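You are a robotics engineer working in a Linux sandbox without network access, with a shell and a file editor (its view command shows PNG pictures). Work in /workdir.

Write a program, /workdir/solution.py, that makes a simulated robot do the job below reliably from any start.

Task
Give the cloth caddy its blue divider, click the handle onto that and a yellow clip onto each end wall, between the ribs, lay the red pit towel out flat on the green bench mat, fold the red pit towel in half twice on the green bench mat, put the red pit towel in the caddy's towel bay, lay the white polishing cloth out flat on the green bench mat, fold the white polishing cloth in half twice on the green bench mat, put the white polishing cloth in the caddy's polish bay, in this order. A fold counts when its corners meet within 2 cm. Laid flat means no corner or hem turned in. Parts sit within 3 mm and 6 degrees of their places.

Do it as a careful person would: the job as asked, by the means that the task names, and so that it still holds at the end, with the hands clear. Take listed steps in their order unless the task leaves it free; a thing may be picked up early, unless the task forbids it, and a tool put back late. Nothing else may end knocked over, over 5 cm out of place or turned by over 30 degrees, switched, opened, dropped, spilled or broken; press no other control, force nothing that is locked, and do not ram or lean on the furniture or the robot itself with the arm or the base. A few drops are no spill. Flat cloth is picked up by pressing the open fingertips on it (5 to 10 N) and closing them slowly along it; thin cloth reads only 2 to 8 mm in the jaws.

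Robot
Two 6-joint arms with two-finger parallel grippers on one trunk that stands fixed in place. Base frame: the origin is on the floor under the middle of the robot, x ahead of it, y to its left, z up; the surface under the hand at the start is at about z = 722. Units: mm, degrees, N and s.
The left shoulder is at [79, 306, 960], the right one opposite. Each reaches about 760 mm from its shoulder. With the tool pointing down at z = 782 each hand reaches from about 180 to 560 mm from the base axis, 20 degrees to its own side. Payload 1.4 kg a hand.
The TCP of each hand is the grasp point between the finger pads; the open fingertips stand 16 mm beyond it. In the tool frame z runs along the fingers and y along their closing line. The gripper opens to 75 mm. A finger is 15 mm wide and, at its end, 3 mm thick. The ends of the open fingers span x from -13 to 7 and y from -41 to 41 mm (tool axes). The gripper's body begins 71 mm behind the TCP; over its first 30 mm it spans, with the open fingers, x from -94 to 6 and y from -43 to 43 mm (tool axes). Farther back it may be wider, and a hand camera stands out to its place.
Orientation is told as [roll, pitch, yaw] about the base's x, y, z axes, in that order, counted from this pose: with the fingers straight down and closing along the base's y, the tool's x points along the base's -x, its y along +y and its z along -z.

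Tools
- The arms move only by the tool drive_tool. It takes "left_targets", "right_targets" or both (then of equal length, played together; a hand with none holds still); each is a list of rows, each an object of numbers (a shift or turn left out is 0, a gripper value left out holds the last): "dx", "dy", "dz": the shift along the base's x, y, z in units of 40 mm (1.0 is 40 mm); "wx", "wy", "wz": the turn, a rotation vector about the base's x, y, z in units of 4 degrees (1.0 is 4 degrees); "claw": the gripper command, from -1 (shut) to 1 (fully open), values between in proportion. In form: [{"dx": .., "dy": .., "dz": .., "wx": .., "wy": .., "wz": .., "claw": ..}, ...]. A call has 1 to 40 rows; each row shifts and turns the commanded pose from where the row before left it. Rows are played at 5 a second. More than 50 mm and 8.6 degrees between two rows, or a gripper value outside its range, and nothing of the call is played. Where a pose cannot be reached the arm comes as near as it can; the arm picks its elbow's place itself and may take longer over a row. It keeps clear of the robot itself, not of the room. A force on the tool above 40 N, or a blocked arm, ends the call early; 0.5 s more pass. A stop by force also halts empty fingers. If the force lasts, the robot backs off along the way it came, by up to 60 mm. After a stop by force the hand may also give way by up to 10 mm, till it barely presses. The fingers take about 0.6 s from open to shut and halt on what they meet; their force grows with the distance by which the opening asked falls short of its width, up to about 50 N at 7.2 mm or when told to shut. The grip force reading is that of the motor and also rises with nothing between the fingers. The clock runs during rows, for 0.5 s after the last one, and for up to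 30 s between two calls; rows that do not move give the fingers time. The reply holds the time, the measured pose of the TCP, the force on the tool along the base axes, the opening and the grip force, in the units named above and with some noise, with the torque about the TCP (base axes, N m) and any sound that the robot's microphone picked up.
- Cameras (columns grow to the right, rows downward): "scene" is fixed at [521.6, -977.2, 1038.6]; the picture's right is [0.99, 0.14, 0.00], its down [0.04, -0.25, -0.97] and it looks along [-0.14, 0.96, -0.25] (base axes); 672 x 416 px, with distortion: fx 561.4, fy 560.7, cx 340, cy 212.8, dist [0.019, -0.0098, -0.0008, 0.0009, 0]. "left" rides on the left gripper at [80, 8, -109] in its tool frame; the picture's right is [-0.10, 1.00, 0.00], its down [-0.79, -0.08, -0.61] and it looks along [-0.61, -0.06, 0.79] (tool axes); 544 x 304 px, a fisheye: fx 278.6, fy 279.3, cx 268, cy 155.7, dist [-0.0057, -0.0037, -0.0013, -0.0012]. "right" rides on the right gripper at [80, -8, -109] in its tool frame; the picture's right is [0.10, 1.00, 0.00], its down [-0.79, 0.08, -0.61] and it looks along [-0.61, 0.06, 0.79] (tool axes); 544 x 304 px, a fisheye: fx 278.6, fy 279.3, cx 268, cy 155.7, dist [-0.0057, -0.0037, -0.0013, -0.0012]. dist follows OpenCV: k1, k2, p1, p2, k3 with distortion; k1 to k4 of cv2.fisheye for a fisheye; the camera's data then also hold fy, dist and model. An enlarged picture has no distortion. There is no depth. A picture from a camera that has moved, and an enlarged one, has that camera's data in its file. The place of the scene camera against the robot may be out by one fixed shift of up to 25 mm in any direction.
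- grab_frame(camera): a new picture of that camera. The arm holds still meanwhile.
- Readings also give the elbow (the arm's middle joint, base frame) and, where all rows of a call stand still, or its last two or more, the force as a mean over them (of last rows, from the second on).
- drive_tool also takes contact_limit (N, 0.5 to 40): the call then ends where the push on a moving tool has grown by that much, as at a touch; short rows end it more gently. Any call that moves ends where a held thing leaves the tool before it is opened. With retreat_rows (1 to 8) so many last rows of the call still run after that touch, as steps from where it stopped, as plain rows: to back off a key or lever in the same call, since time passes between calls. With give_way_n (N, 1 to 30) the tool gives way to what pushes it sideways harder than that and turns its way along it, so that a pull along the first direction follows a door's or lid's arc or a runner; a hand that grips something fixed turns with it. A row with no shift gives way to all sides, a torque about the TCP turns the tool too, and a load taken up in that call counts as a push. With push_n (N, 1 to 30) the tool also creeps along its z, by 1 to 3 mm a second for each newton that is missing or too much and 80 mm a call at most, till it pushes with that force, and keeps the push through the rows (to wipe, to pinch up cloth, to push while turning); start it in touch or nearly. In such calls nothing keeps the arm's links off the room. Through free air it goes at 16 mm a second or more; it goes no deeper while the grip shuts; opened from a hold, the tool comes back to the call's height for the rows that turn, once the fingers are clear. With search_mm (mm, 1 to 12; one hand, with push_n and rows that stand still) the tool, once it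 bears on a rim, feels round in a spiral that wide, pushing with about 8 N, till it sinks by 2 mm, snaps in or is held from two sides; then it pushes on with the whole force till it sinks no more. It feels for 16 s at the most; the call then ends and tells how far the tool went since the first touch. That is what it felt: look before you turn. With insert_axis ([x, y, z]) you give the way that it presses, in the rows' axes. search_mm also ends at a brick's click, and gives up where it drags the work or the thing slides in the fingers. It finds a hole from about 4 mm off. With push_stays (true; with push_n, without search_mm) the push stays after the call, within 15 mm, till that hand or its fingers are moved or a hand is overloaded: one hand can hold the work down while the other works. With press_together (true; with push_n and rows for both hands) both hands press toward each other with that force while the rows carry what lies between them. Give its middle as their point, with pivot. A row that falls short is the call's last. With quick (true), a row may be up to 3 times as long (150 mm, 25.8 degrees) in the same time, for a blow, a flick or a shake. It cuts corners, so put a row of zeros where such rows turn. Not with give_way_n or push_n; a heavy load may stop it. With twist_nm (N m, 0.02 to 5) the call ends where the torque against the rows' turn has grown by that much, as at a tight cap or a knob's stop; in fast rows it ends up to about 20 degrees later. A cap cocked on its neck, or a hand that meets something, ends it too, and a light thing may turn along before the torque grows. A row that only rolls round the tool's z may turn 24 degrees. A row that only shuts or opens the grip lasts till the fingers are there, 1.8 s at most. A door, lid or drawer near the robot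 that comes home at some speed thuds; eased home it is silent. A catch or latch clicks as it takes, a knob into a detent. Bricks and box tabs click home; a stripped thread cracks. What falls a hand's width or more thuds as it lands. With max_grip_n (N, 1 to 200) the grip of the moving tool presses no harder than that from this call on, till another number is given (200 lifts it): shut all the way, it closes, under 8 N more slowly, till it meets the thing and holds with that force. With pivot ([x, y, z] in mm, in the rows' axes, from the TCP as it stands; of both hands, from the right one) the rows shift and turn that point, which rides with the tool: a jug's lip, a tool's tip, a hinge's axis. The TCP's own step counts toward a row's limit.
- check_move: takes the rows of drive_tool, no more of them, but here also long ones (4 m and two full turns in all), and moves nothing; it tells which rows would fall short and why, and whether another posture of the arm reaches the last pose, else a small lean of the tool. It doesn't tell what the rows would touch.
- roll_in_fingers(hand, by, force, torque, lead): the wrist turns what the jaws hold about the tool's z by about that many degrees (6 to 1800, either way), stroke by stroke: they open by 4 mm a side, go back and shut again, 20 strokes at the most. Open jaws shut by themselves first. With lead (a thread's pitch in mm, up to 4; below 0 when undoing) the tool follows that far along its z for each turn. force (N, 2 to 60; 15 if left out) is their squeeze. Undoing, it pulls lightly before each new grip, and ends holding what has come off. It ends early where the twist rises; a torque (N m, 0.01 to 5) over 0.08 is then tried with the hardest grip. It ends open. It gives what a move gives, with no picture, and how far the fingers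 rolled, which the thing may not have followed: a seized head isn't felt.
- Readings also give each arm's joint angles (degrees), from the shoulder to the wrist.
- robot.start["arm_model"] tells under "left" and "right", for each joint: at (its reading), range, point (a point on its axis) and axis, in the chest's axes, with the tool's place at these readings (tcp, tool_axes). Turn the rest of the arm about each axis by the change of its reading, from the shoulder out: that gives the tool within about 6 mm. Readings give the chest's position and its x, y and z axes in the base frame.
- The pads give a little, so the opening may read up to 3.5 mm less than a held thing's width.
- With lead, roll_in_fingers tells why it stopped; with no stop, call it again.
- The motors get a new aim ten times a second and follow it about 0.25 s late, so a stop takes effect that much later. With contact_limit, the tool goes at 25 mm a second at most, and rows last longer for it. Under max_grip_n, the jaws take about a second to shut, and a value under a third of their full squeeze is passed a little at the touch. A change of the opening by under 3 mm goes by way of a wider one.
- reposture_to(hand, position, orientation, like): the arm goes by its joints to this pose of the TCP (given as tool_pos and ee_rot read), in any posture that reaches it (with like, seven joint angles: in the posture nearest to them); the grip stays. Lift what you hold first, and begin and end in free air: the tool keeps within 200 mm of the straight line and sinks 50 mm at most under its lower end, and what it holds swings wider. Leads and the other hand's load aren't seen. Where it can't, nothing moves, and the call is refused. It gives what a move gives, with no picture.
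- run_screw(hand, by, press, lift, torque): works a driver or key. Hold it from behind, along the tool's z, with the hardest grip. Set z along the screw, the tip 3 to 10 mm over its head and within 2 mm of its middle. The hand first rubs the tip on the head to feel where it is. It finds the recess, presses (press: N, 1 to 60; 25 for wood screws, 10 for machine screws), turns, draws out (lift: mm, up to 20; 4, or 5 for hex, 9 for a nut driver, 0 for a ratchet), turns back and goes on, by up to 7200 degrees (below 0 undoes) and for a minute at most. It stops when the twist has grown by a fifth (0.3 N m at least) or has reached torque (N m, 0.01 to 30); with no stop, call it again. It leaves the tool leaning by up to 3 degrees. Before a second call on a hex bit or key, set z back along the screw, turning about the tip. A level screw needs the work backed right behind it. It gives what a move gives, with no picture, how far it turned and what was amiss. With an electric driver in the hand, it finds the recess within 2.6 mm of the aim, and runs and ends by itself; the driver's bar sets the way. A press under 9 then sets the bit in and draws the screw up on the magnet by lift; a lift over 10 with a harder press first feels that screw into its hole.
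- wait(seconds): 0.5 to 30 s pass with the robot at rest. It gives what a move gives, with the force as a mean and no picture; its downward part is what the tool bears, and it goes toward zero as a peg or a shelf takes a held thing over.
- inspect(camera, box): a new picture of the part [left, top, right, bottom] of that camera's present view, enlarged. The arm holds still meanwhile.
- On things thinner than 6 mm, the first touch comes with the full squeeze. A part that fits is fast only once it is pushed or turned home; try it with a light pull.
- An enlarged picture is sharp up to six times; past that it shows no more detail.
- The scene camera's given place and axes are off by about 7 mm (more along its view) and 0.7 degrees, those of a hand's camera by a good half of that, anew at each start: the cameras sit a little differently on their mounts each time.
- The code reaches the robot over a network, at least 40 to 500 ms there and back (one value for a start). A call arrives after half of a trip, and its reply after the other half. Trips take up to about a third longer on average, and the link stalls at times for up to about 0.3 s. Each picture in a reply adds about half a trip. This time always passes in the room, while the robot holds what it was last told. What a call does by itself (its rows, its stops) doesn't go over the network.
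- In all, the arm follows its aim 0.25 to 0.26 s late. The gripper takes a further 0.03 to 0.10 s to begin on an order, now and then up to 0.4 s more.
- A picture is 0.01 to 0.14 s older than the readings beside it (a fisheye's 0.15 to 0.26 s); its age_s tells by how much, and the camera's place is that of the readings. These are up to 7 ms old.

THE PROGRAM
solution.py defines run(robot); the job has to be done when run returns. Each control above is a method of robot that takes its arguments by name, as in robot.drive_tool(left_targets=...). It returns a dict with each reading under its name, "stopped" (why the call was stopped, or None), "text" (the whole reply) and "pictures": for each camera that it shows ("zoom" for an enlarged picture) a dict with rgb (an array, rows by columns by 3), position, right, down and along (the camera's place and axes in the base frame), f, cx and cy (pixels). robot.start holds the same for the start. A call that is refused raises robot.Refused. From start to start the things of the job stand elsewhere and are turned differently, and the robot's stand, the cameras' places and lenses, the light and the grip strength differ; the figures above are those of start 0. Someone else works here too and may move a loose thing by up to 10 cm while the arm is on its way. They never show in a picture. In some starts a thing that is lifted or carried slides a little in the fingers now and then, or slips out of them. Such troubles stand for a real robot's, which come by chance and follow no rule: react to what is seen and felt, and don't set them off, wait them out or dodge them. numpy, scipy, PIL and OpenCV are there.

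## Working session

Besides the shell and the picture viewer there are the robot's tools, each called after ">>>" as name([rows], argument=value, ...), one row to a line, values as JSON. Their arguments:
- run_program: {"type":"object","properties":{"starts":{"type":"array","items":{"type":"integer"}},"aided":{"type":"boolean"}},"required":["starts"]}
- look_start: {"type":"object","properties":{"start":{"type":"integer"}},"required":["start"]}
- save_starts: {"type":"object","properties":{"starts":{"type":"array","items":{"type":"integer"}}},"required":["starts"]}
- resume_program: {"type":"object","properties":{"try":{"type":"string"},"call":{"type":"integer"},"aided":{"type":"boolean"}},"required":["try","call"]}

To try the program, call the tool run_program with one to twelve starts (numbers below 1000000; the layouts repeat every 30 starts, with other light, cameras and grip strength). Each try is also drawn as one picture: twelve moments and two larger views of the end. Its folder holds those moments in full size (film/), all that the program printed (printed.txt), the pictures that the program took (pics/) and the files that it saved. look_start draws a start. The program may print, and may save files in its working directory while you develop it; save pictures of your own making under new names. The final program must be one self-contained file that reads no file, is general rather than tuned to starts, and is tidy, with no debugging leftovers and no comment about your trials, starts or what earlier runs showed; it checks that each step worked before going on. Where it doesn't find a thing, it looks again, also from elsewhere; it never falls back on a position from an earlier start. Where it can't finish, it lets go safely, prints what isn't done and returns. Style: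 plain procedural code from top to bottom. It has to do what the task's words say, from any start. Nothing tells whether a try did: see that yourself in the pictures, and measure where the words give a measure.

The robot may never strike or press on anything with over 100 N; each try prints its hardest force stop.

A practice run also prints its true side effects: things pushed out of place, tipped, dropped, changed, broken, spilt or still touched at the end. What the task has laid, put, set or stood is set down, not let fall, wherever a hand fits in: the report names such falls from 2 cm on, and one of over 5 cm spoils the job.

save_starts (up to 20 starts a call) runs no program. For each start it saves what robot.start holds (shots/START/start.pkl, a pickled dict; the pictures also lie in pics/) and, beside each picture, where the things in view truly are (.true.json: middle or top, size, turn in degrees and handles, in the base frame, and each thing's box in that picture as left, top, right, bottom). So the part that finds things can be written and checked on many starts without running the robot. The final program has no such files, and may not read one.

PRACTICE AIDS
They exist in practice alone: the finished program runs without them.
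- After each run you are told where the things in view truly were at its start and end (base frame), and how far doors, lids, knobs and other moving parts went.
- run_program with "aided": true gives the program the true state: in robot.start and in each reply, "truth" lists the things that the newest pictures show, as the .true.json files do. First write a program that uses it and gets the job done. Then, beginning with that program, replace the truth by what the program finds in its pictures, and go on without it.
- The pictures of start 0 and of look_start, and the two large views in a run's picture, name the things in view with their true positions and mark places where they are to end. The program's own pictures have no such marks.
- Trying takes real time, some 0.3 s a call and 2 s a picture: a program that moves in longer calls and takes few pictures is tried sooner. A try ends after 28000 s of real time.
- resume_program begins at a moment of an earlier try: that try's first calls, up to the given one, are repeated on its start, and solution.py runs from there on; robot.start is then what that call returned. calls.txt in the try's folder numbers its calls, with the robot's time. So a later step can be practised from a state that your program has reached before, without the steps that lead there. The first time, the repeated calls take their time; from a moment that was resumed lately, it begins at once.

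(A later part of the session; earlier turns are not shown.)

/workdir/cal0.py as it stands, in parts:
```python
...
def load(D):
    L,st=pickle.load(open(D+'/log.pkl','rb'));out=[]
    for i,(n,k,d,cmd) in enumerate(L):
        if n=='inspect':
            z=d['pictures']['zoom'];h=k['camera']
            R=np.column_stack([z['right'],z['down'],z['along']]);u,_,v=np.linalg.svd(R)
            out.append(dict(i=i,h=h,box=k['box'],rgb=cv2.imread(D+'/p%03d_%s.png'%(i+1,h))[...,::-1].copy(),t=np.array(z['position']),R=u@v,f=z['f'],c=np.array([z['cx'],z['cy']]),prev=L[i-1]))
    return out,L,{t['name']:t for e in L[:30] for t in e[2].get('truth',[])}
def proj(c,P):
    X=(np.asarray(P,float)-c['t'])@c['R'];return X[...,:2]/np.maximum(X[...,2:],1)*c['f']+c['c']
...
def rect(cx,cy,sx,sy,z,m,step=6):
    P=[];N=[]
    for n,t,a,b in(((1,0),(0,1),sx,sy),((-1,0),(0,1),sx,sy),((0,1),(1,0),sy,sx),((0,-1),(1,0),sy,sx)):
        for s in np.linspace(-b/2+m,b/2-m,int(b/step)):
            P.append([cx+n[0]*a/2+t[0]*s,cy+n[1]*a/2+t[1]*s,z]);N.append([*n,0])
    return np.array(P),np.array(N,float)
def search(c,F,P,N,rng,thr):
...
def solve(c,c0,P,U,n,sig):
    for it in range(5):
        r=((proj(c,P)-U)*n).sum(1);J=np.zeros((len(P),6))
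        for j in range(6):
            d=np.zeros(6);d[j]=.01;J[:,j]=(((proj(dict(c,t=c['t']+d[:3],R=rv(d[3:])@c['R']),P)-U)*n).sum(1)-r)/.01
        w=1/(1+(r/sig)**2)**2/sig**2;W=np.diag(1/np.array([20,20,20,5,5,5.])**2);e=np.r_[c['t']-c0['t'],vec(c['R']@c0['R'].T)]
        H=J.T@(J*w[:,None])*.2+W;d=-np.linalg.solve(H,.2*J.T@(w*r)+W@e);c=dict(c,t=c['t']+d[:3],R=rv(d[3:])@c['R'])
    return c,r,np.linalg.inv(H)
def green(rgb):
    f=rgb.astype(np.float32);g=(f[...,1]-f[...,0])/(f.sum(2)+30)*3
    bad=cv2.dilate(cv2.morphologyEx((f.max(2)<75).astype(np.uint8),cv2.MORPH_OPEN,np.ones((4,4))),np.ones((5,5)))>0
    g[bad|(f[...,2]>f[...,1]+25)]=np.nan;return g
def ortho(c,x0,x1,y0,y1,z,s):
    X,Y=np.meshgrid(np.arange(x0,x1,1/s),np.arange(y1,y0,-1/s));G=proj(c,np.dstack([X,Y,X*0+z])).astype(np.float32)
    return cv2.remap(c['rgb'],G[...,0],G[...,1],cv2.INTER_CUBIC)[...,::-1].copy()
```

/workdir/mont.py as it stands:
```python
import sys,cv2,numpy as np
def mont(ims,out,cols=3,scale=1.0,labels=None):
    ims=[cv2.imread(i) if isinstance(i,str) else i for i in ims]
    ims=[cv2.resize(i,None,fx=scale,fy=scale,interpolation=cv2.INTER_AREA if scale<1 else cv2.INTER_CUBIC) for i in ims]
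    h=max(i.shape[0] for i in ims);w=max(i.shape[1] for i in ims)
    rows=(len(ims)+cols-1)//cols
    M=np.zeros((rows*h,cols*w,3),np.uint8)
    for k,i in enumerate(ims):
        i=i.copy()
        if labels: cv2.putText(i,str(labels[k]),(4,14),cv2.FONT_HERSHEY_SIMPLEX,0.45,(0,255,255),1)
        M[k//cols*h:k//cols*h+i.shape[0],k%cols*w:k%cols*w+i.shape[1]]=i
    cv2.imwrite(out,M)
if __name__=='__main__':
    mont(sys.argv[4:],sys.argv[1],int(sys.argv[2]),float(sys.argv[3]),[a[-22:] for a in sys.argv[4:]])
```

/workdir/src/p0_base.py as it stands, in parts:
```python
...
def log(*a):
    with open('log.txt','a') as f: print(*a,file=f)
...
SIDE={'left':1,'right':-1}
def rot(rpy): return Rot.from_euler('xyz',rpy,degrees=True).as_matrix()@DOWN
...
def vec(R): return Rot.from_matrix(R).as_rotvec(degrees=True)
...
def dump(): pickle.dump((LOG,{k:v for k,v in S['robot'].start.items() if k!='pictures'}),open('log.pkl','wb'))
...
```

View /workdir/v/a.png

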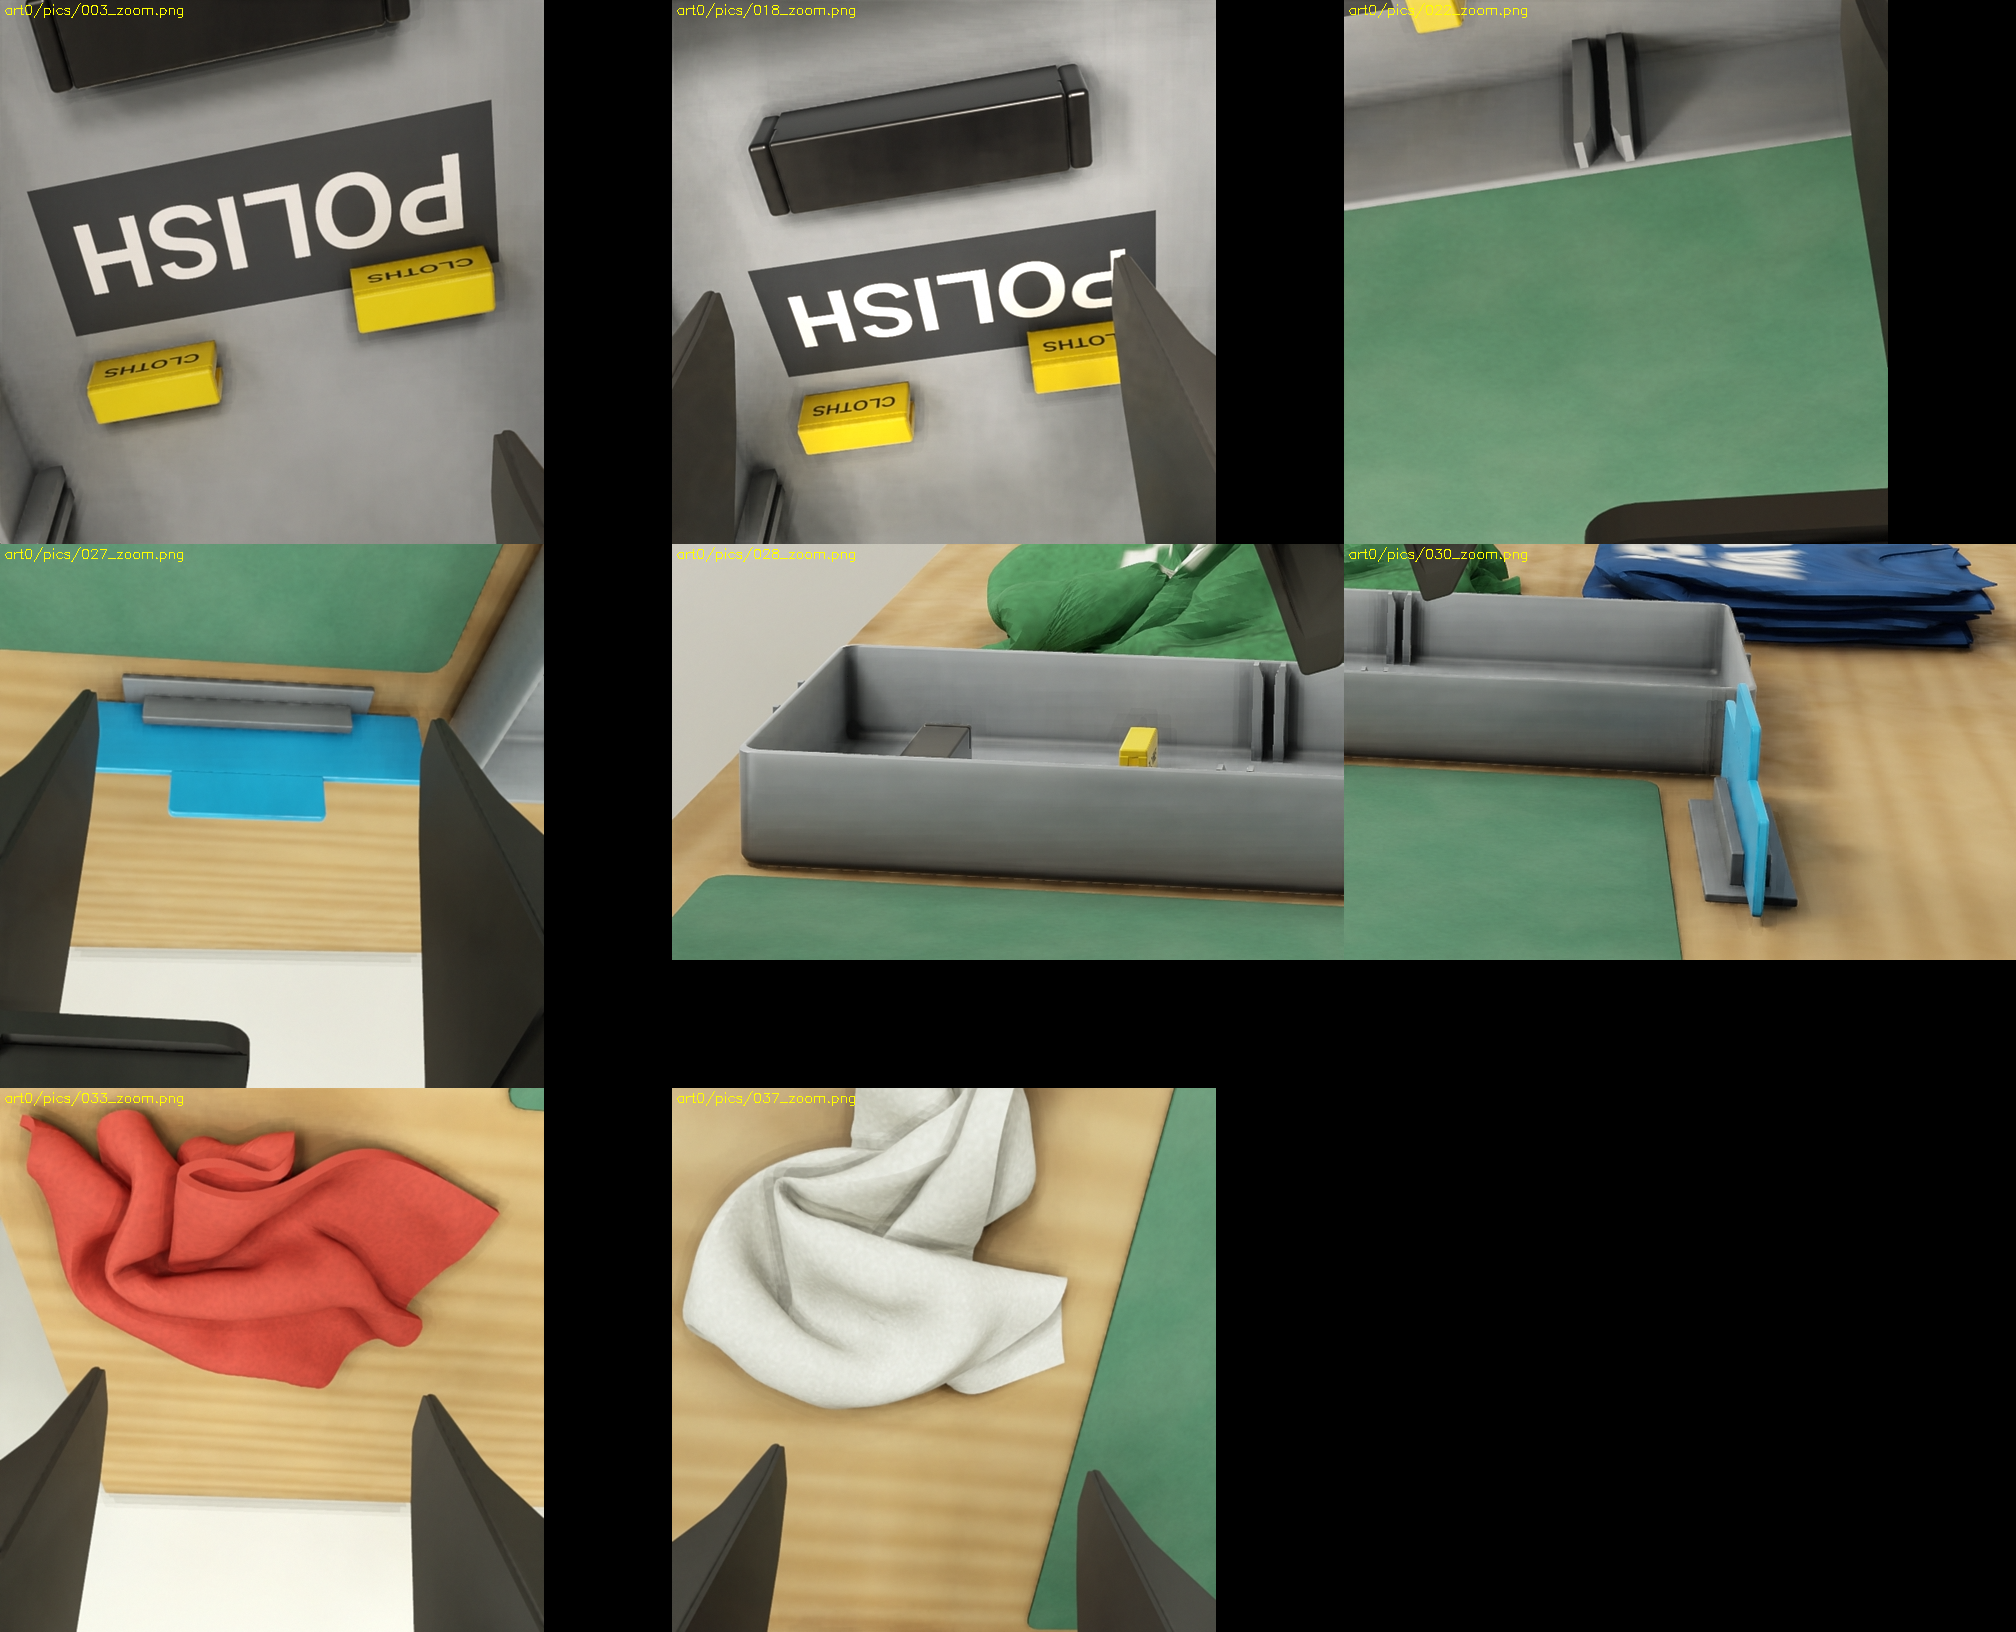

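```bash
cd /workdir && cat > t6.py <<'E'
exec(open('/workdir/cal0.py').read())
ims=[]
for s in (30,31,37,54):
    V,L,T=load(f'runs/006_start{s}')
    v=[v for v in V if v['box'][0]==90 and v['h']=='left']
    ims+=[x['rgb'][...,::-1] for x in v[1:12:4]]
mont(ims,'v/a.png',4,.85)
E
python3 t6.py
```

```text
(no output)
```

View /workdir/v/a.png

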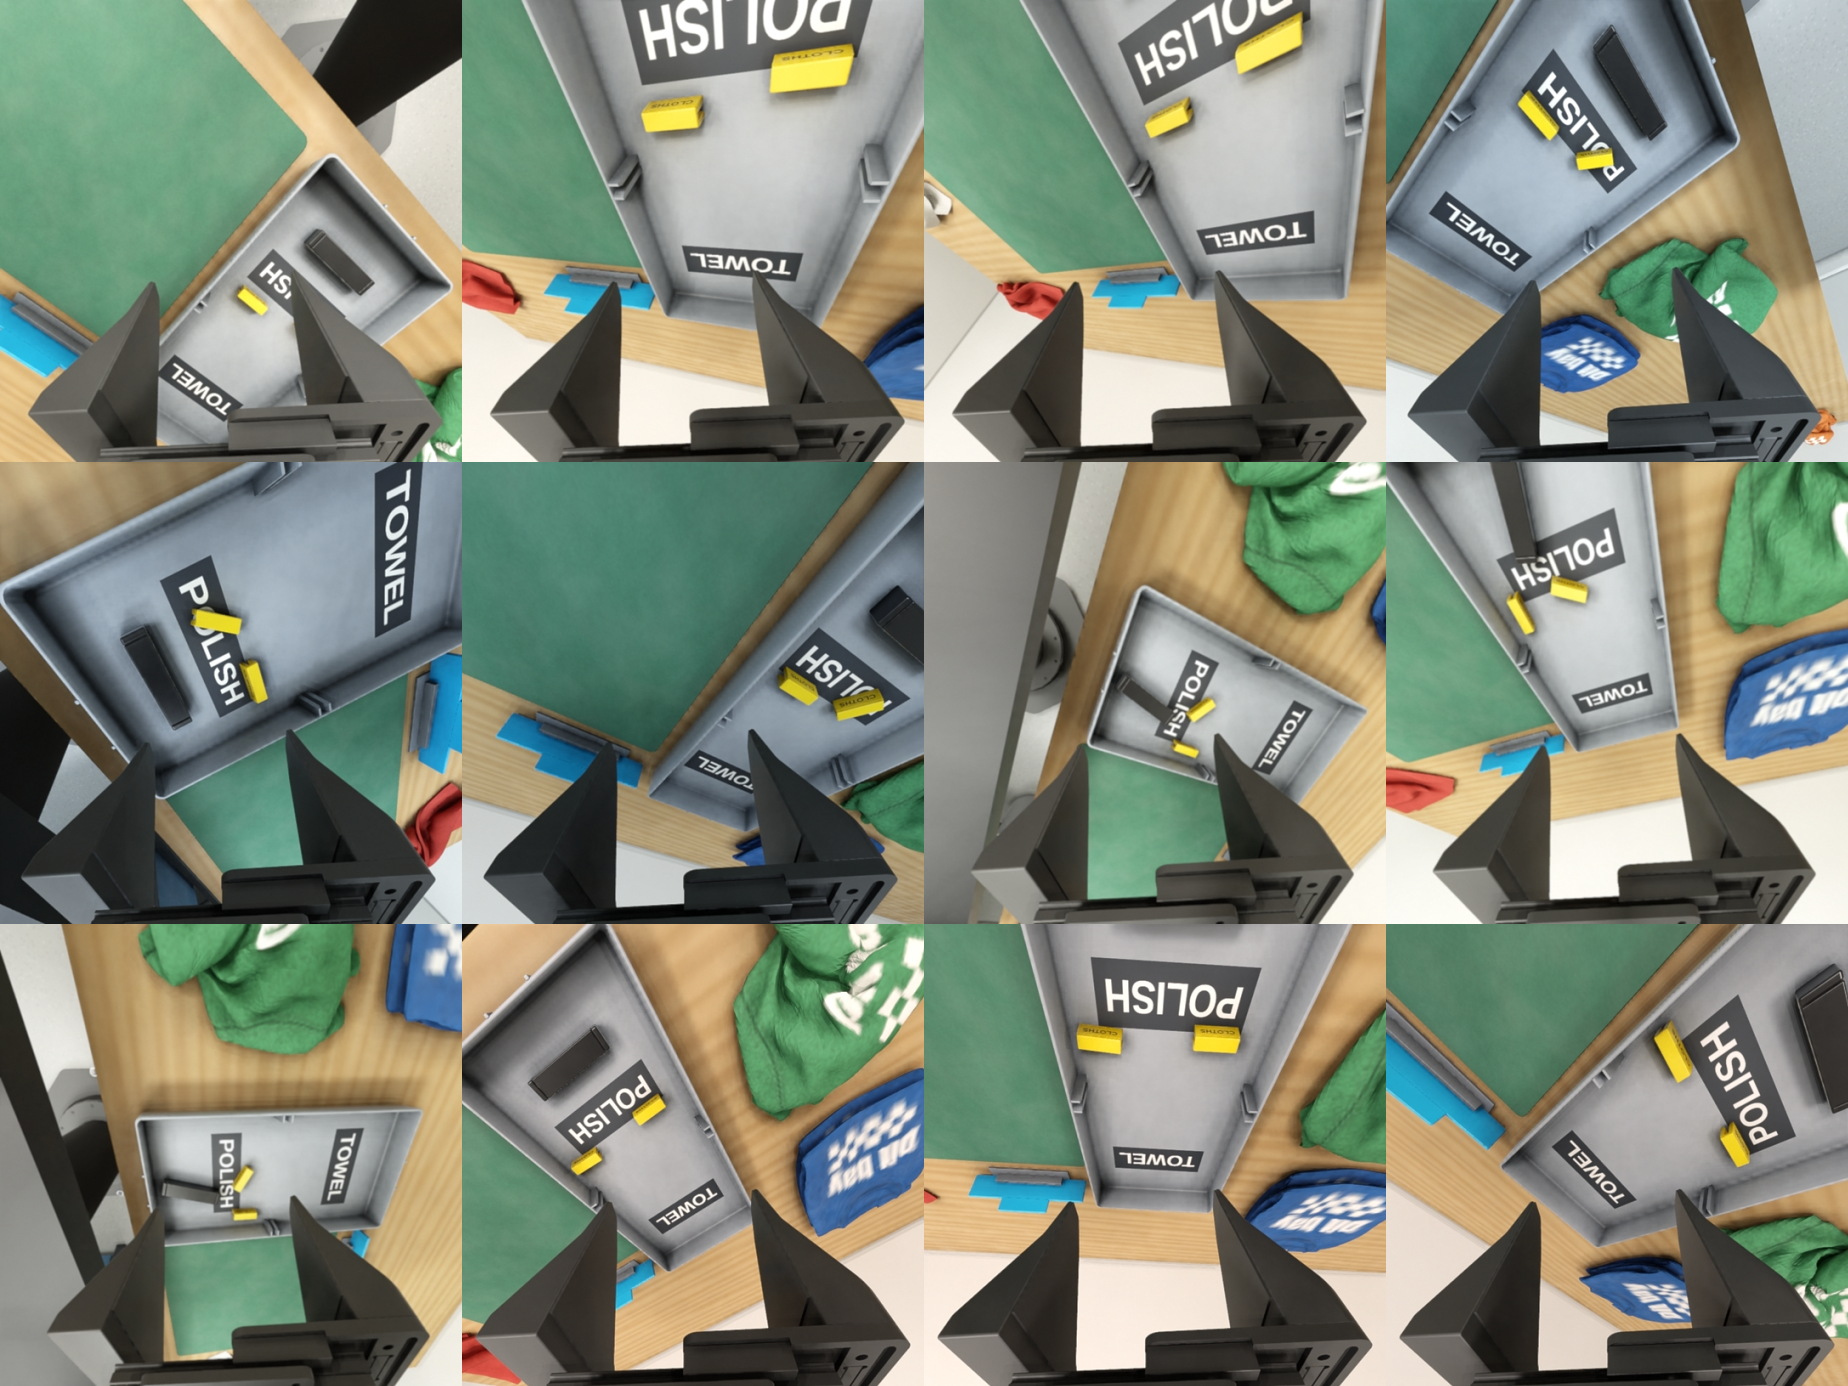

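```bash
cd /workdir && cat > t7.py <<'E'
exec(open('/workdir/cal0.py').read())
V,L,T=load('runs/006_start30');mat=T['green bench mat']['top'];cad=T['cloth caddy']['centre']
P,N=rect(mat[0],mat[1],316,326,724,15);ims=[]
for c0 in [v for v in V if v['box'][0]==90]:
    if c0['h']!='left' or c0['t'][1]>cad[1]-20: continue
    c=c0;F=green(c['rgb'])
    for rng,sig in((40,12),(20,4),(8,1.5),(3,.6)):
        g,U,n=search(c,F,P,N,rng,.2);c,r,C=solve(c,c0,P[g],U[g],n[g],sig)
    print(c['i'],g.sum(),np.median(abs(r)).round(2),c['t']-cad,c['t']-c0['t'],np.sqrt(np.diag(C))[:3])
    im=ortho(c,cad[0]-200,cad[0]+200,cad[1]-100,cad[1]+100,726,2.4)
    for x in range(-200,200,20):
        for y in range(-100,100,20): cv2.circle(im,(int((x+200)*2.4),int((100-y)*2.4)),1,(0,0,255),-1)
    ims.append(im)
mont(ims[:4],'v/a.png',2,1)
E
python3 t7.py
```

```text
131 92 0.06 [ -83.24 -120.06  268.65] [ 0.56  4.14 -3.05] [14.66  2.48  4.70]
134 142 0.05 [-152.13  -56.28  210.90] [ 8.97 -5.78 -5.70] [1.37 0.45 1.50]
170 188 0.06 [-181.45  -89.91  232.73] [ 4.75  4.29 -9.77] [0.87 0.87 1.55]
179 97 0.05 [  9.47 -77.08 320.34] [ 1.77  5.72 -7.26] [16.68  4.48  4.56]
197 55 0.05 [-219.09  -24.51  225.96] [-3.99  0.49 -0.74] [14.67 15.42 19.46]
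215 85 0.05 [-200.76  -46.89  224.74] [-4.46  4.91 -4.86] [5.01 2.78 7.23]
233 188 0.08 [-200.55  -53.88  202.46] [ 9.15 -0.18 -4.54] [0.69 0.48 1.47]
```

View /workdir/v/a.png

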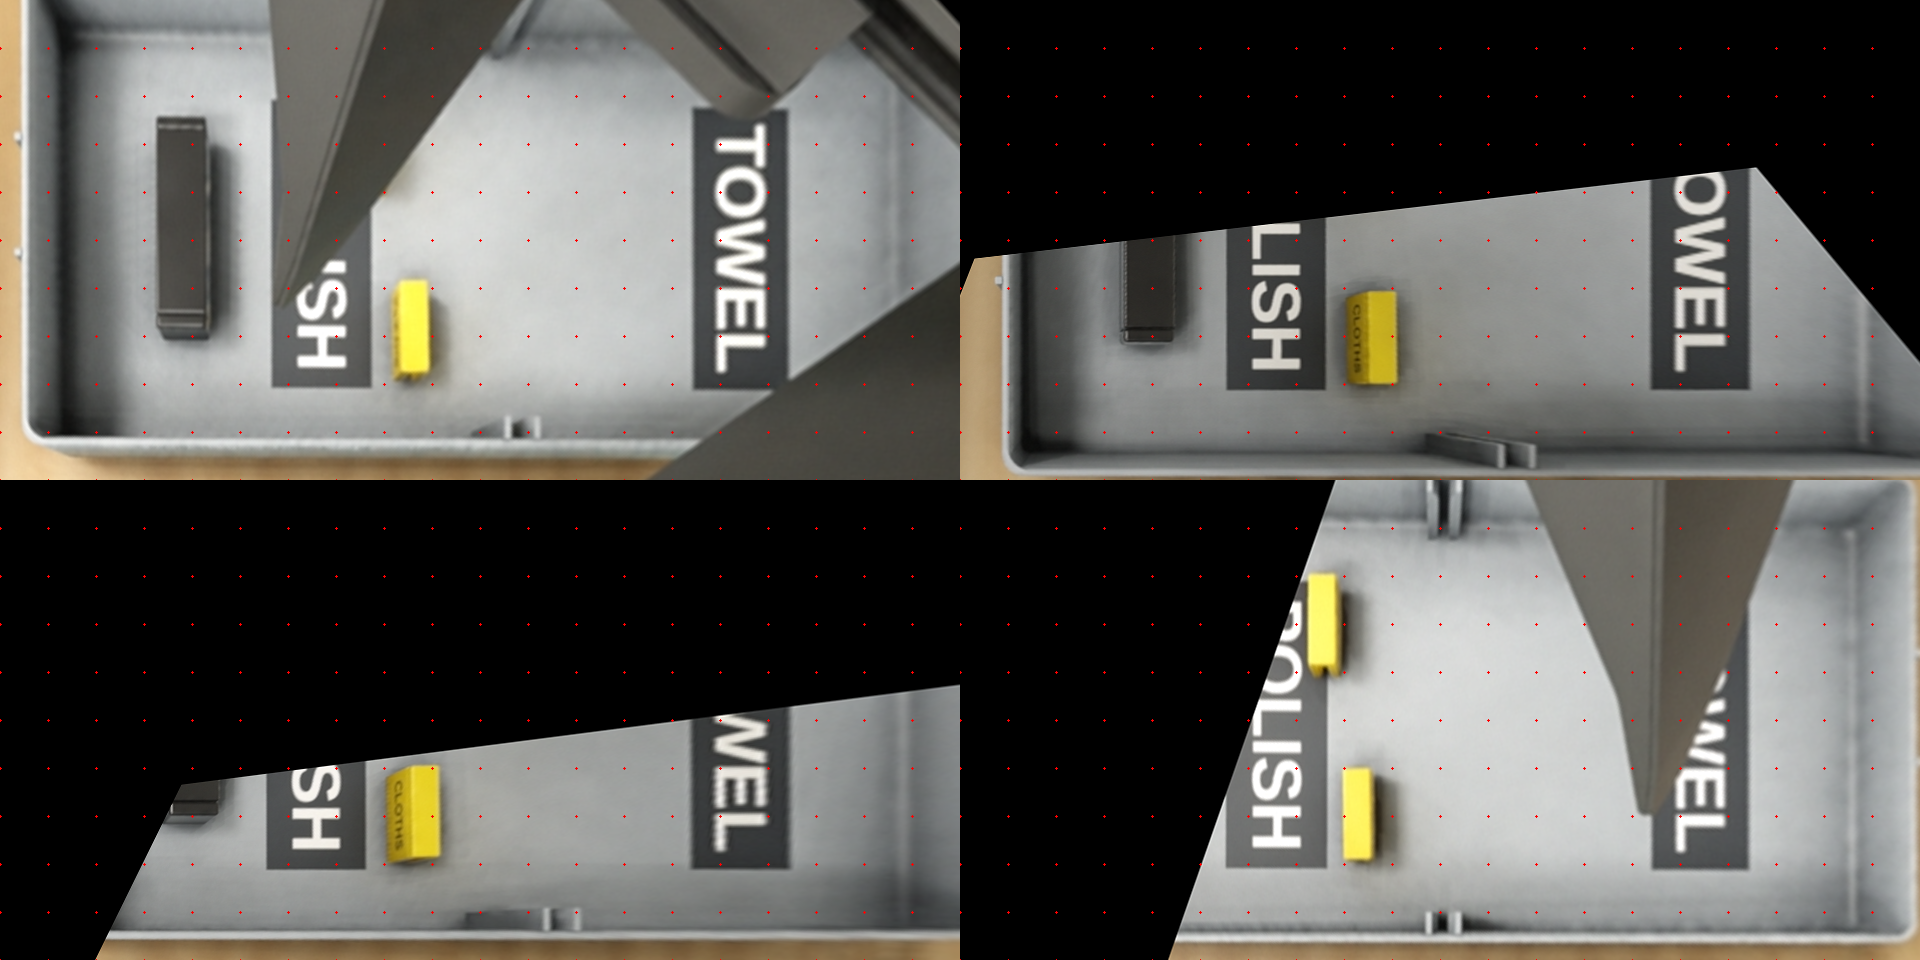

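```bash
cd /workdir && cat > t8.py <<'E'
exec(open('/workdir/cal0.py').read())
ims=[]
for s in (30,37):
  V,L,T=load(f'runs/006_start{s}')
  for c in [v for v in V if v['box'][0]==170][(0 if s==30 else 4):][:4]:
    h=c['h'];d=c['prev'][2];p=np.array(d[h+'_tool_pos']);R=rot(d[h+'_ee_rot']);g=d[h+'_opening']
    print(h,g,R.T@(c['t']-p),(R.T@c['R']).T.ravel().round(4).tolist(),c['f'],c['c'])
    im=c['rgb'][...,::-1].copy()
    for sg in(1,-1):
        for x,z,col in((0,0,(0,0,255)),(0,16,(0,255,0)),(-13,16,(255,0,0)),(7,16,(0,255,255))):
            u=proj(c,p+R@[x,sg*g/2,z]);cv2.circle(im,tuple(map(int,u)),2,col,-1)
    ims.append(im)
mont(ims,'v/a.png',4,.9)
E
python3 t8.py
```

```text
right 40.0 [  80.41   -7.20 -109.14] [0.0975, 0.9952, 0.0006, -0.7879, 0.0776, -0.6109, -0.608, 0.0591, 0.7917] 687.3 [265.80 259.00]
right 9.8 [  80.51   -7.54 -108.81] [0.097, 0.9953, -0.0003, -0.7878, 0.0766, -0.6112, -0.6083, 0.0595, 0.7915] 687.3 [265.80 259.00]
right 0.0 [  80.15   -7.39 -108.77] [0.097, 0.9953, 0.0004, -0.7877, 0.077, -0.6112, -0.6084, 0.059, 0.7915] 687.3 [265.80 259.00]
right 74.9 [  80.18   -7.57 -108.88] [0.0969, 0.9953, -0.0006, -0.7876, 0.0763, -0.6114, -0.6085, 0.0597, 0.7913] 687.3 [265.80 259.00]
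left 40.2 [  81.51    7.83 -109.03] [-0.0965, 0.9953, -0.0005, -0.7866, -0.0765, -0.6127, -0.6099, -0.0587, 0.7903] 687.3 [265.80 259.00]
left 9.9 [  81.43    7.72 -108.99] [-0.0965, 0.9953, -0.0006, -0.7866, -0.0766, -0.6127, -0.6099, -0.0586, 0.7903] 687.3 [265.80 259.00]
left 0.0 [  81.42    7.82 -109.01] [-0.0965, 0.9953, -0.0007, -0.7866, -0.0767, -0.6126, -0.6098, -0.0586, 0.7904] 687.3 [265.80 259.00]
left 75.0 [  81.29    7.87 -109.17] [-0.0969, 0.9953, -0.0006, -0.7877, -0.0771, -0.6112, -0.6084, -0.0588, 0.7915] 687.3 [265.80 259.00]
```

View /workdir/v/a.png

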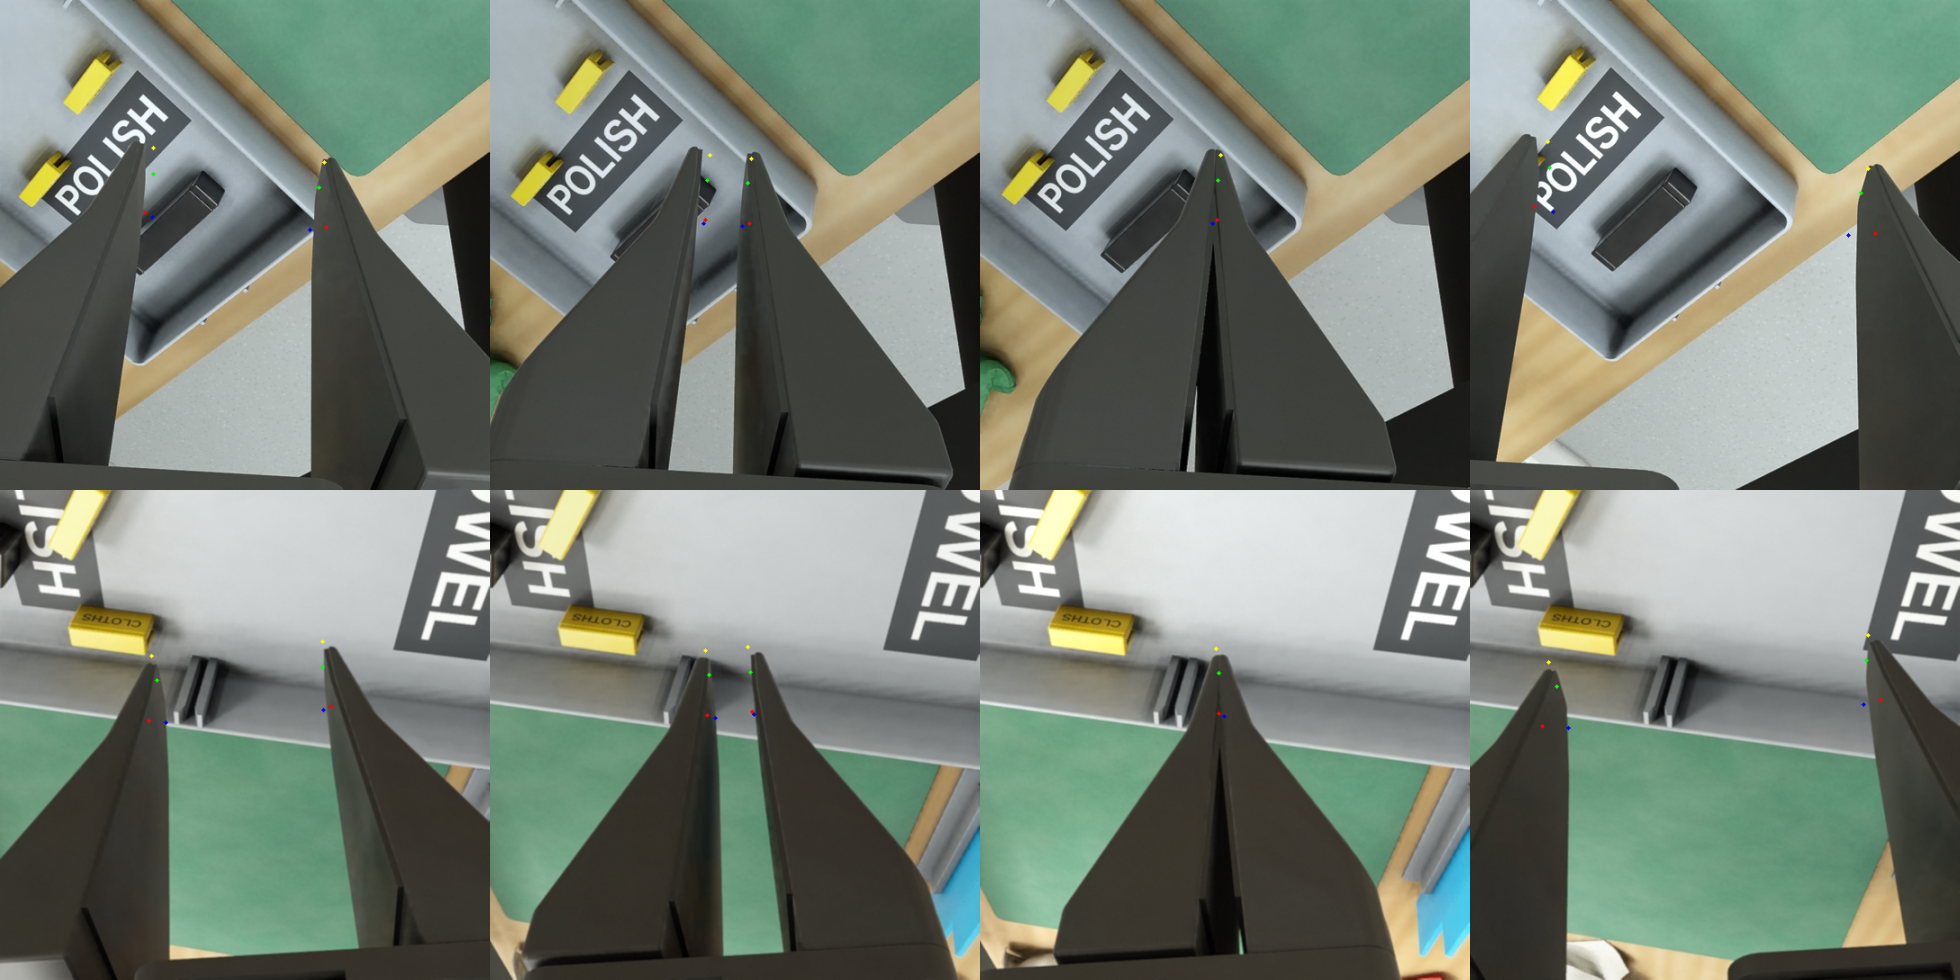

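```bash
cd /workdir && cat > t9.py <<'E'
exec(open('/workdir/cal0.py').read())
import glob,json
ims=[]
for s in range(30):
    st=pickle.load(open(f'shots/{s}/start.pkl','rb'));z=st['pictures']['scene']
    c=dict(t=np.array(z['position']),R=np.column_stack([z['right'],z['down'],z['along']]),f=z['f'],c=np.array([z['cx'],z['cy']]))
    for h in SIDE:
        p=np.array(st[h+'_tool_pos']);u=proj(c,p);d=p-c['t']
        if 60<u[0]<600 and 70<u[1]<380 and np.linalg.norm(d)<750 and abs(d[0])<.45*abs(d[1]):
            x,y=u.astype(int);im=cv2.resize(z['rgb'][y-70:y+30,x-60:x+60,::-1],None,fx=4,fy=4,interpolation=cv2.INTER_CUBIC);ims.append(im);print(s,h,d)
mont(ims[:8],'v/a.png',4,1)
E
python3 t9.py
```

```text
0 right [-203.70  684.80  -35.70]
1 left [ -83.10 -635.20 -293.60]
4 left [-108.20 -663.30 -179.10]
10 right [ 135.50  636.60 -135.90]
16 left [  -4.10 -432.30 -100.80]
19 left [ -92.80 -664.50 -232.40]
```

View /workdir/v/a.png

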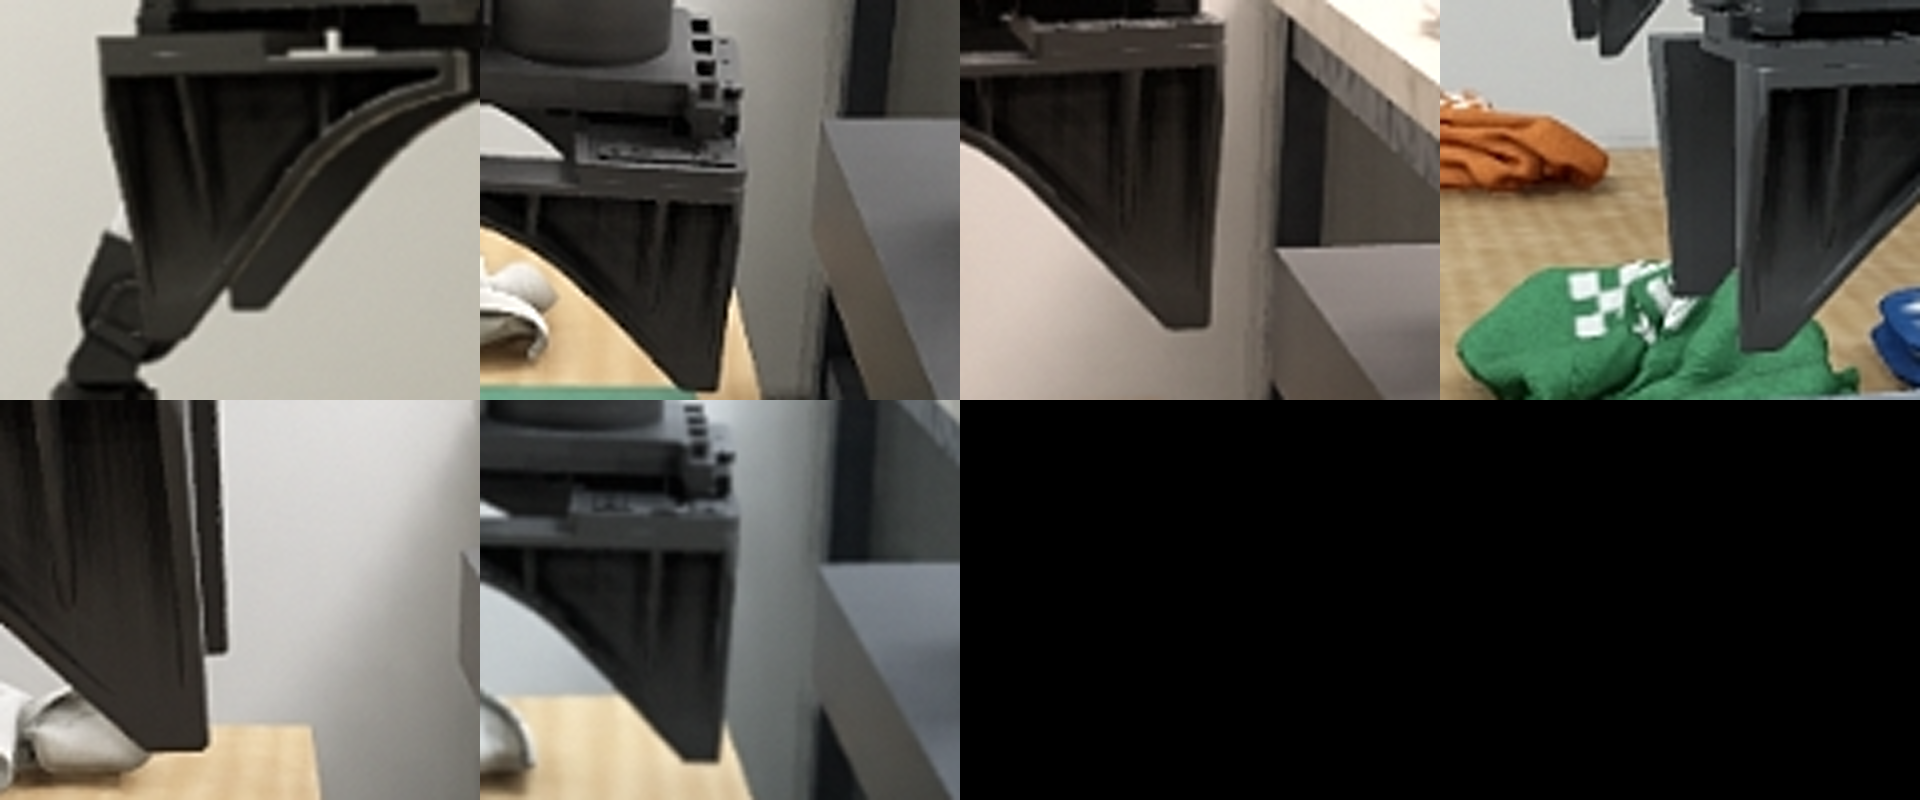

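```bash
cd /workdir && cat > t10.py <<'E'
exec(open('/workdir/cal0.py').read())
from scipy.optimize import least_squares
CAMR={'right':np.array([[0.097,0.9953,0],[-0.7877,0.077,-0.6112],[-0.6084,0.059,0.7915]]).T,'left':np.array([[-0.097,0.9953,0],[-0.7877,-0.077,-0.6112],[-0.6084,-0.059,0.7915]]).T}
def fmask(c,g=75):
    h=c['h'];k=dict(c,R=CAMR[h],t=np.array([80.5,7.7*SIDE[h],-109]));M=np.zeros((544,544),np.uint8)
    for s in(1,-1):
        pts=[[x,s*(g/2+y),z] for x,y,z in[(10,-3,19),(10,6,19),(-8,-3,19),(10,34,-50),(10,45,-70),(-70,-3,-50),(10,-3,-70),(-20,45,-80)]]
        cv2.fillConvexPoly(M,cv2.convexHull(proj(k,pts).astype(np.int32)),1)
    cv2.fillConvexPoly(M,cv2.convexHull(proj(k,[[x,y,z] for y in(-45,45) for x,z in((10,-52),(-20,-110))]).astype(np.int32)),1)
    return M>0
def feats(c):
    f=c['rgb'].astype(np.float32);s=(f.sum(2)+30)/3;r,g,b=f[...,0],f[...,1],f[...,2]
    F=[(g-r)/s,-(g-b)/s*1.5,-np.log(s)*.7]
    F[0][b>g+25]=np.nan;F[2][(g-b)/s>.2]=np.nan
    M=fmask(c)
    for x in F: x[M]=np.nan
    return F
def model(D,mat,cad):
    E=[(*rect(mat[0],mat[1],D[0],D[1],724,15),0),(*rect(cad[0]+D[2],cad[1]+D[3],D[4],D[5],D[6],12),1),(*rect(cad[0]+D[7],cad[1]+D[3],D[9],D[10],D[11],3,3),2),(*rect(cad[0]+D[8],cad[1]+D[3],D[9],D[10],D[11],3,3),2)]
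    return np.vstack([e[0] for e in E]),np.vstack([e[1] for e in E]),np.concatenate([[e[2]]*len(e[0]) for e in E])
def visible(c,P,N,K,cad):
    d=c['t']-P;ins=lambda z,m:np.all(np.abs((P+d*((z-P[:,2])/d[:,2])[:,None]-cad)[:,:2])<np.array([178,89])+m,1)
    return np.where(K==0,~(ins(766,6)|ins(745,6)),np.where(K==1,(d*N).sum(1)<-10,ins(766,-9)))
D=np.array([316,326,0,0,355,178,766,-68.5,108.5,41,120,726.])
OBS=[];ims=[]
for s in (30,31,37,54):
    V,L,T=load(f'runs/006_start{s}');mat=np.array(T['green bench mat']['top']);cad=np.array(T['cloth caddy']['centre'])
    P,N,K=model(D,mat,cad)
    for c0 in [v for v in V if v['box'][0]==90]:
        c=c0;F=feats(c)
        for rng,sig in((30,12),(20,5),(12,2.5),(6,1.2),(3,.6)):
            vis=visible(c,P,N,K,cad);g=np.zeros(len(P),bool);U=np.zeros((len(P),2));n=U.copy()
            for k in range(3): g[K==k],U[K==k],n[K==k]=search(c,F[k],P[K==k],N[K==k],rng,.2)
            g&=vis;c,r,C=solve(c,c0,P[g],U[g],n[g],sig)
        d=next(e[2] for e in L[c0['i']:] if e[0]=='wait');h=c['h']
        if s==31:print(s,h,np.bincount(K[g][abs(r)<1],minlength=3),g.sum(),np.median(abs(r)).round(2),c['t']-c0['t'],vec(c0['R'].T@c['R']),np.sqrt(np.diag(C))[:3])
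        im=c['rgb'][...,::-1].copy();im[fmask(c),2]+=40
        for u in proj(c,P[vis]): cv2.circle(im,tuple(map(int,u)),1,(0,0,255))
        ims.append(im);st=lambda c:{k:v for k,v in c.items() if k not in('rgb','prev')}
        OBS.append(dict(s=s,c=st(c),c0=st(c0),g=g,U=U[g],n=n[g],mat=mat,cad=cad,C=C,r=r,q=d[h+'_joint angles'],p=d[h+'_tool_pos'],rpy=d[h+'_ee_rot'],f=d[h+'_wrist_force'],cmd=L[c0['i']][3][h]))
pickle.dump(OBS,open('obs.pkl','wb'))
mont(ims[5::22],'v/a.png',4,.8)
print(np.sort([np.mean(abs(o['r'])<1) for o in OBS])[:30])
E
time python3 t10.py
```

```text
31 right [ 75  59 152] 329 0.16 [12.58 -9.67 -2.49] [2.04 0.17 2.35] [1.39 1.04 0.74]
31 right [118   0   0] 118 0.05 [ 9.59 -0.51 -2.33] [ 1.31 -0.74  1.91] [1.41 1.97 0.64]
31 right [112   0   0] 112 0.05 [ 7.81  1.05 -3.57] [ 1.10 -0.62  2.50] [1.31 4.33 0.43]
31 right [134  51  76] 265 0.1 [-0.97 -1.38 -9.68] [-0.48 -0.56  2.83] [1.80 1.12 0.82]
31 right [99  0  8] 107 0.05 [ 7.13  2.22 -4.78] [0.70 0.01 2.14] [2.71 3.49 1.09]
31 right [160  15  81] 256 0.11 [ 8.72  1.43 -3.03] [ 1.37 -0.73  2.01] [0.58 1.16 0.59]
31 right [ 49  48 131] 238 0.11 [ 9.38 -4.72 -0.63] [ 1.53 -1.48  0.54] [0.50 0.26 0.72]
31 right [78  0  0] 78 0.04 [ 8.38 -5.53 -3.93] [ 0.64 -1.63  0.85] [3.08 4.60 3.69]
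31 right [132  28  83] 245 0.08 [ 6.08  1.52 -2.94] [ 1.30 -0.74  2.59] [0.95 0.98 0.65]
31 right [98  8 25] 131 0.07 [ 9.24 -1.63 -3.48] [ 0.99 -0.78  2.34] [1.92 1.45 0.43]
31 right [138  83 187] 417 0.19 [13.95 -9.66 -0.01] [ 1.80 -2.26  1.10] [1.18 1.22 1.01]
31 right [145   0   0] 145 0.08 [ 5.63 -3.46 -3.82] [ 1.42 -1.42  0.85] [1.98 2.03 1.05]
31 right [74 10  8] 94 0.07 [-2.82  0.66 -1.15] [ 1.36 -1.05  2.25] [6.27 3.64 4.46]
31 right [111  62  88] 269 0.19 [ 8.80 -2.99 -0.17] [ 1.79 -0.62  2.06] [0.62 0.75 0.78]
31 right [95 20  0] 125 0.12 [11.55 -4.00 -1.24] [ 1.67 -0.31  2.39] [1.99 0.95 0.98]
31 right [124   0   0] 124 0.05 [ 4.62  0.14 -6.14] [0.81 0.21 2.02] [0.63 1.12 0.56]
31 right [120   0   0] 120 0.04 [ 2.56  0.54 -6.69] [ 0.25 -0.44  2.05] [1.85 2.84 1.29]
31 right [90 31  0] 124 0.14 [7.03 1.61 4.70] [ 0.71 -0.79  2.17] [ 5.56  1.91 17.02]
31 right [88  0 15] 104 0.04 [-0.72 -3.57 -6.41] [-0.28 -0.17  2.97] [2.28 1.51 0.51]
31 right [75 17 71] 176 0.15 [-0.40 -5.92 -6.69] [ 0.52 -0.30  2.57] [1.79 0.91 1.09]
31 right [110   0  26] 162 0.36 [  1.33 -11.09   2.17] [ 1.43 -0.80  1.24] [2.19 0.96 0.73]
31 right [99 24 92] 232 0.1 [ 9.24 -6.95 -3.66] [ 1.21 -1.78  0.68] [0.42 0.64 1.18]
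31 left [ 85  57 187] 333 0.12 [ 4.32 -5.10 -3.27] [-1.28  0.07  2.71] [0.61 0.86 0.90]
31 left [  0 101 190] 309 0.2 [-6.71  0.18 -3.68] [-1.38 -2.25  1.29] [0.77 1.66 0.76]
31 left [ 30  88 171] 311 0.23 [-1.64  0.99 -6.39] [-1.81 -1.41  2.25] [0.63 0.66 0.49]
31 left [  0  56 179] 235 0.16 [ 2.71  1.88 -5.96] [-2.13 -0.71  1.50] [0.49 1.45 0.97]
31 left [ 21 104 187] 330 0.19 [-0.86  2.52 -5.03] [-1.73 -1.23  1.65] [0.25 0.48 0.48]
31 left [ 32  55 176] 297 0.15 [ 5.53 -6.67 -2.14] [-0.68  0.32  2.79] [0.49 0.45 0.47]
31 left [132  64 149] 361 0.15 [  1.43 -11.85   1.05] [ 0.43 -0.06  3.44] [0.90 0.53 0.43]
31 left [ 67  44 119] 230 0.14 [ 1.33  0.82 -6.93] [-1.75 -1.17  3.06] [0.90 0.53 0.56]
31 left [139  37 122] 298 0.11 [  2.45  -1.36 -11.49] [-2.16 -0.77  3.07] [0.63 0.35 0.59]
31 left [ 83  33 118] 242 0.14 [-0.90 -0.48 -6.52] [-1.52 -1.28  1.54] [0.68 0.50 0.89]
31 left [  0  82 183] 291 0.15 [-5.72  1.77 -5.43] [-1.58 -2.30  1.28] [1.07 2.10 0.73]
31 left [ 38 107 176] 353 0.19 [ 5.61 -4.28 -6.80] [-1.48  0.33  2.00] [0.48 0.73 0.45]
31 left [ 96   8 105] 228 0.28 [ 1.06  0.13 -8.39] [-1.82 -1.05  1.49] [0.30 0.69 1.11]
31 left [ 0 35 54] 89 0.09 [ 3.43 -3.47 -5.64] [-1.66  0.05  2.01] [2.01 3.87 1.52]
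31 left [ 44 143 188] 419 0.14 [-4.18 -0.51 -6.91] [-1.54 -1.77  1.35] [0.77 0.93 0.90]
31 left [89 48 73] 242 0.15 [-0.18 -7.71 -3.12] [0.36 0.32 2.74] [1.02 0.75 0.77]
31 left [33 44 63] 177 0.17 [-4.30  4.09 -9.73] [-1.98 -2.60  1.72] [2.71 1.52 1.54]
31 left [ 61  43 141] 248 0.17 [  2.58 -10.33  -1.63] [-0.03 -0.28  3.15] [0.71 0.45 0.35]
31 left [  0  13 163] 176 0.16 [ 4.78  1.04 -8.27] [-2.38 -0.80  2.79] [1.32 1.73 0.76]
31 left [ 29  92 140] 281 0.21 [ 1.72  4.01 -6.38] [-1.89 -1.02  2.24] [0.57 0.66 0.41]
31 left [ 75  58 139] 285 0.09 [ 2.56  0.29 -9.75] [-2.49 -0.34  2.45] [0.78 0.60 1.13]
31 left [ 71  24 150] 262 0.3 [ 4.01 -8.07 -2.64] [-0.29 -0.17  3.75] [0.66 0.27 0.25]
[0.72 0.77 0.78 0.79 0.79 0.82 0.82 0.82 0.83 0.84 0.84 0.85 0.86 0.86 0.86 0.86 0.87 0.87 0.89 0.89 0.89 0.89 0.89 0.90 0.90 0.90 0.91 0.91 0.91 0.91]
real	0m11.185s
user	0m8.850s
sys	0m0.702s
```

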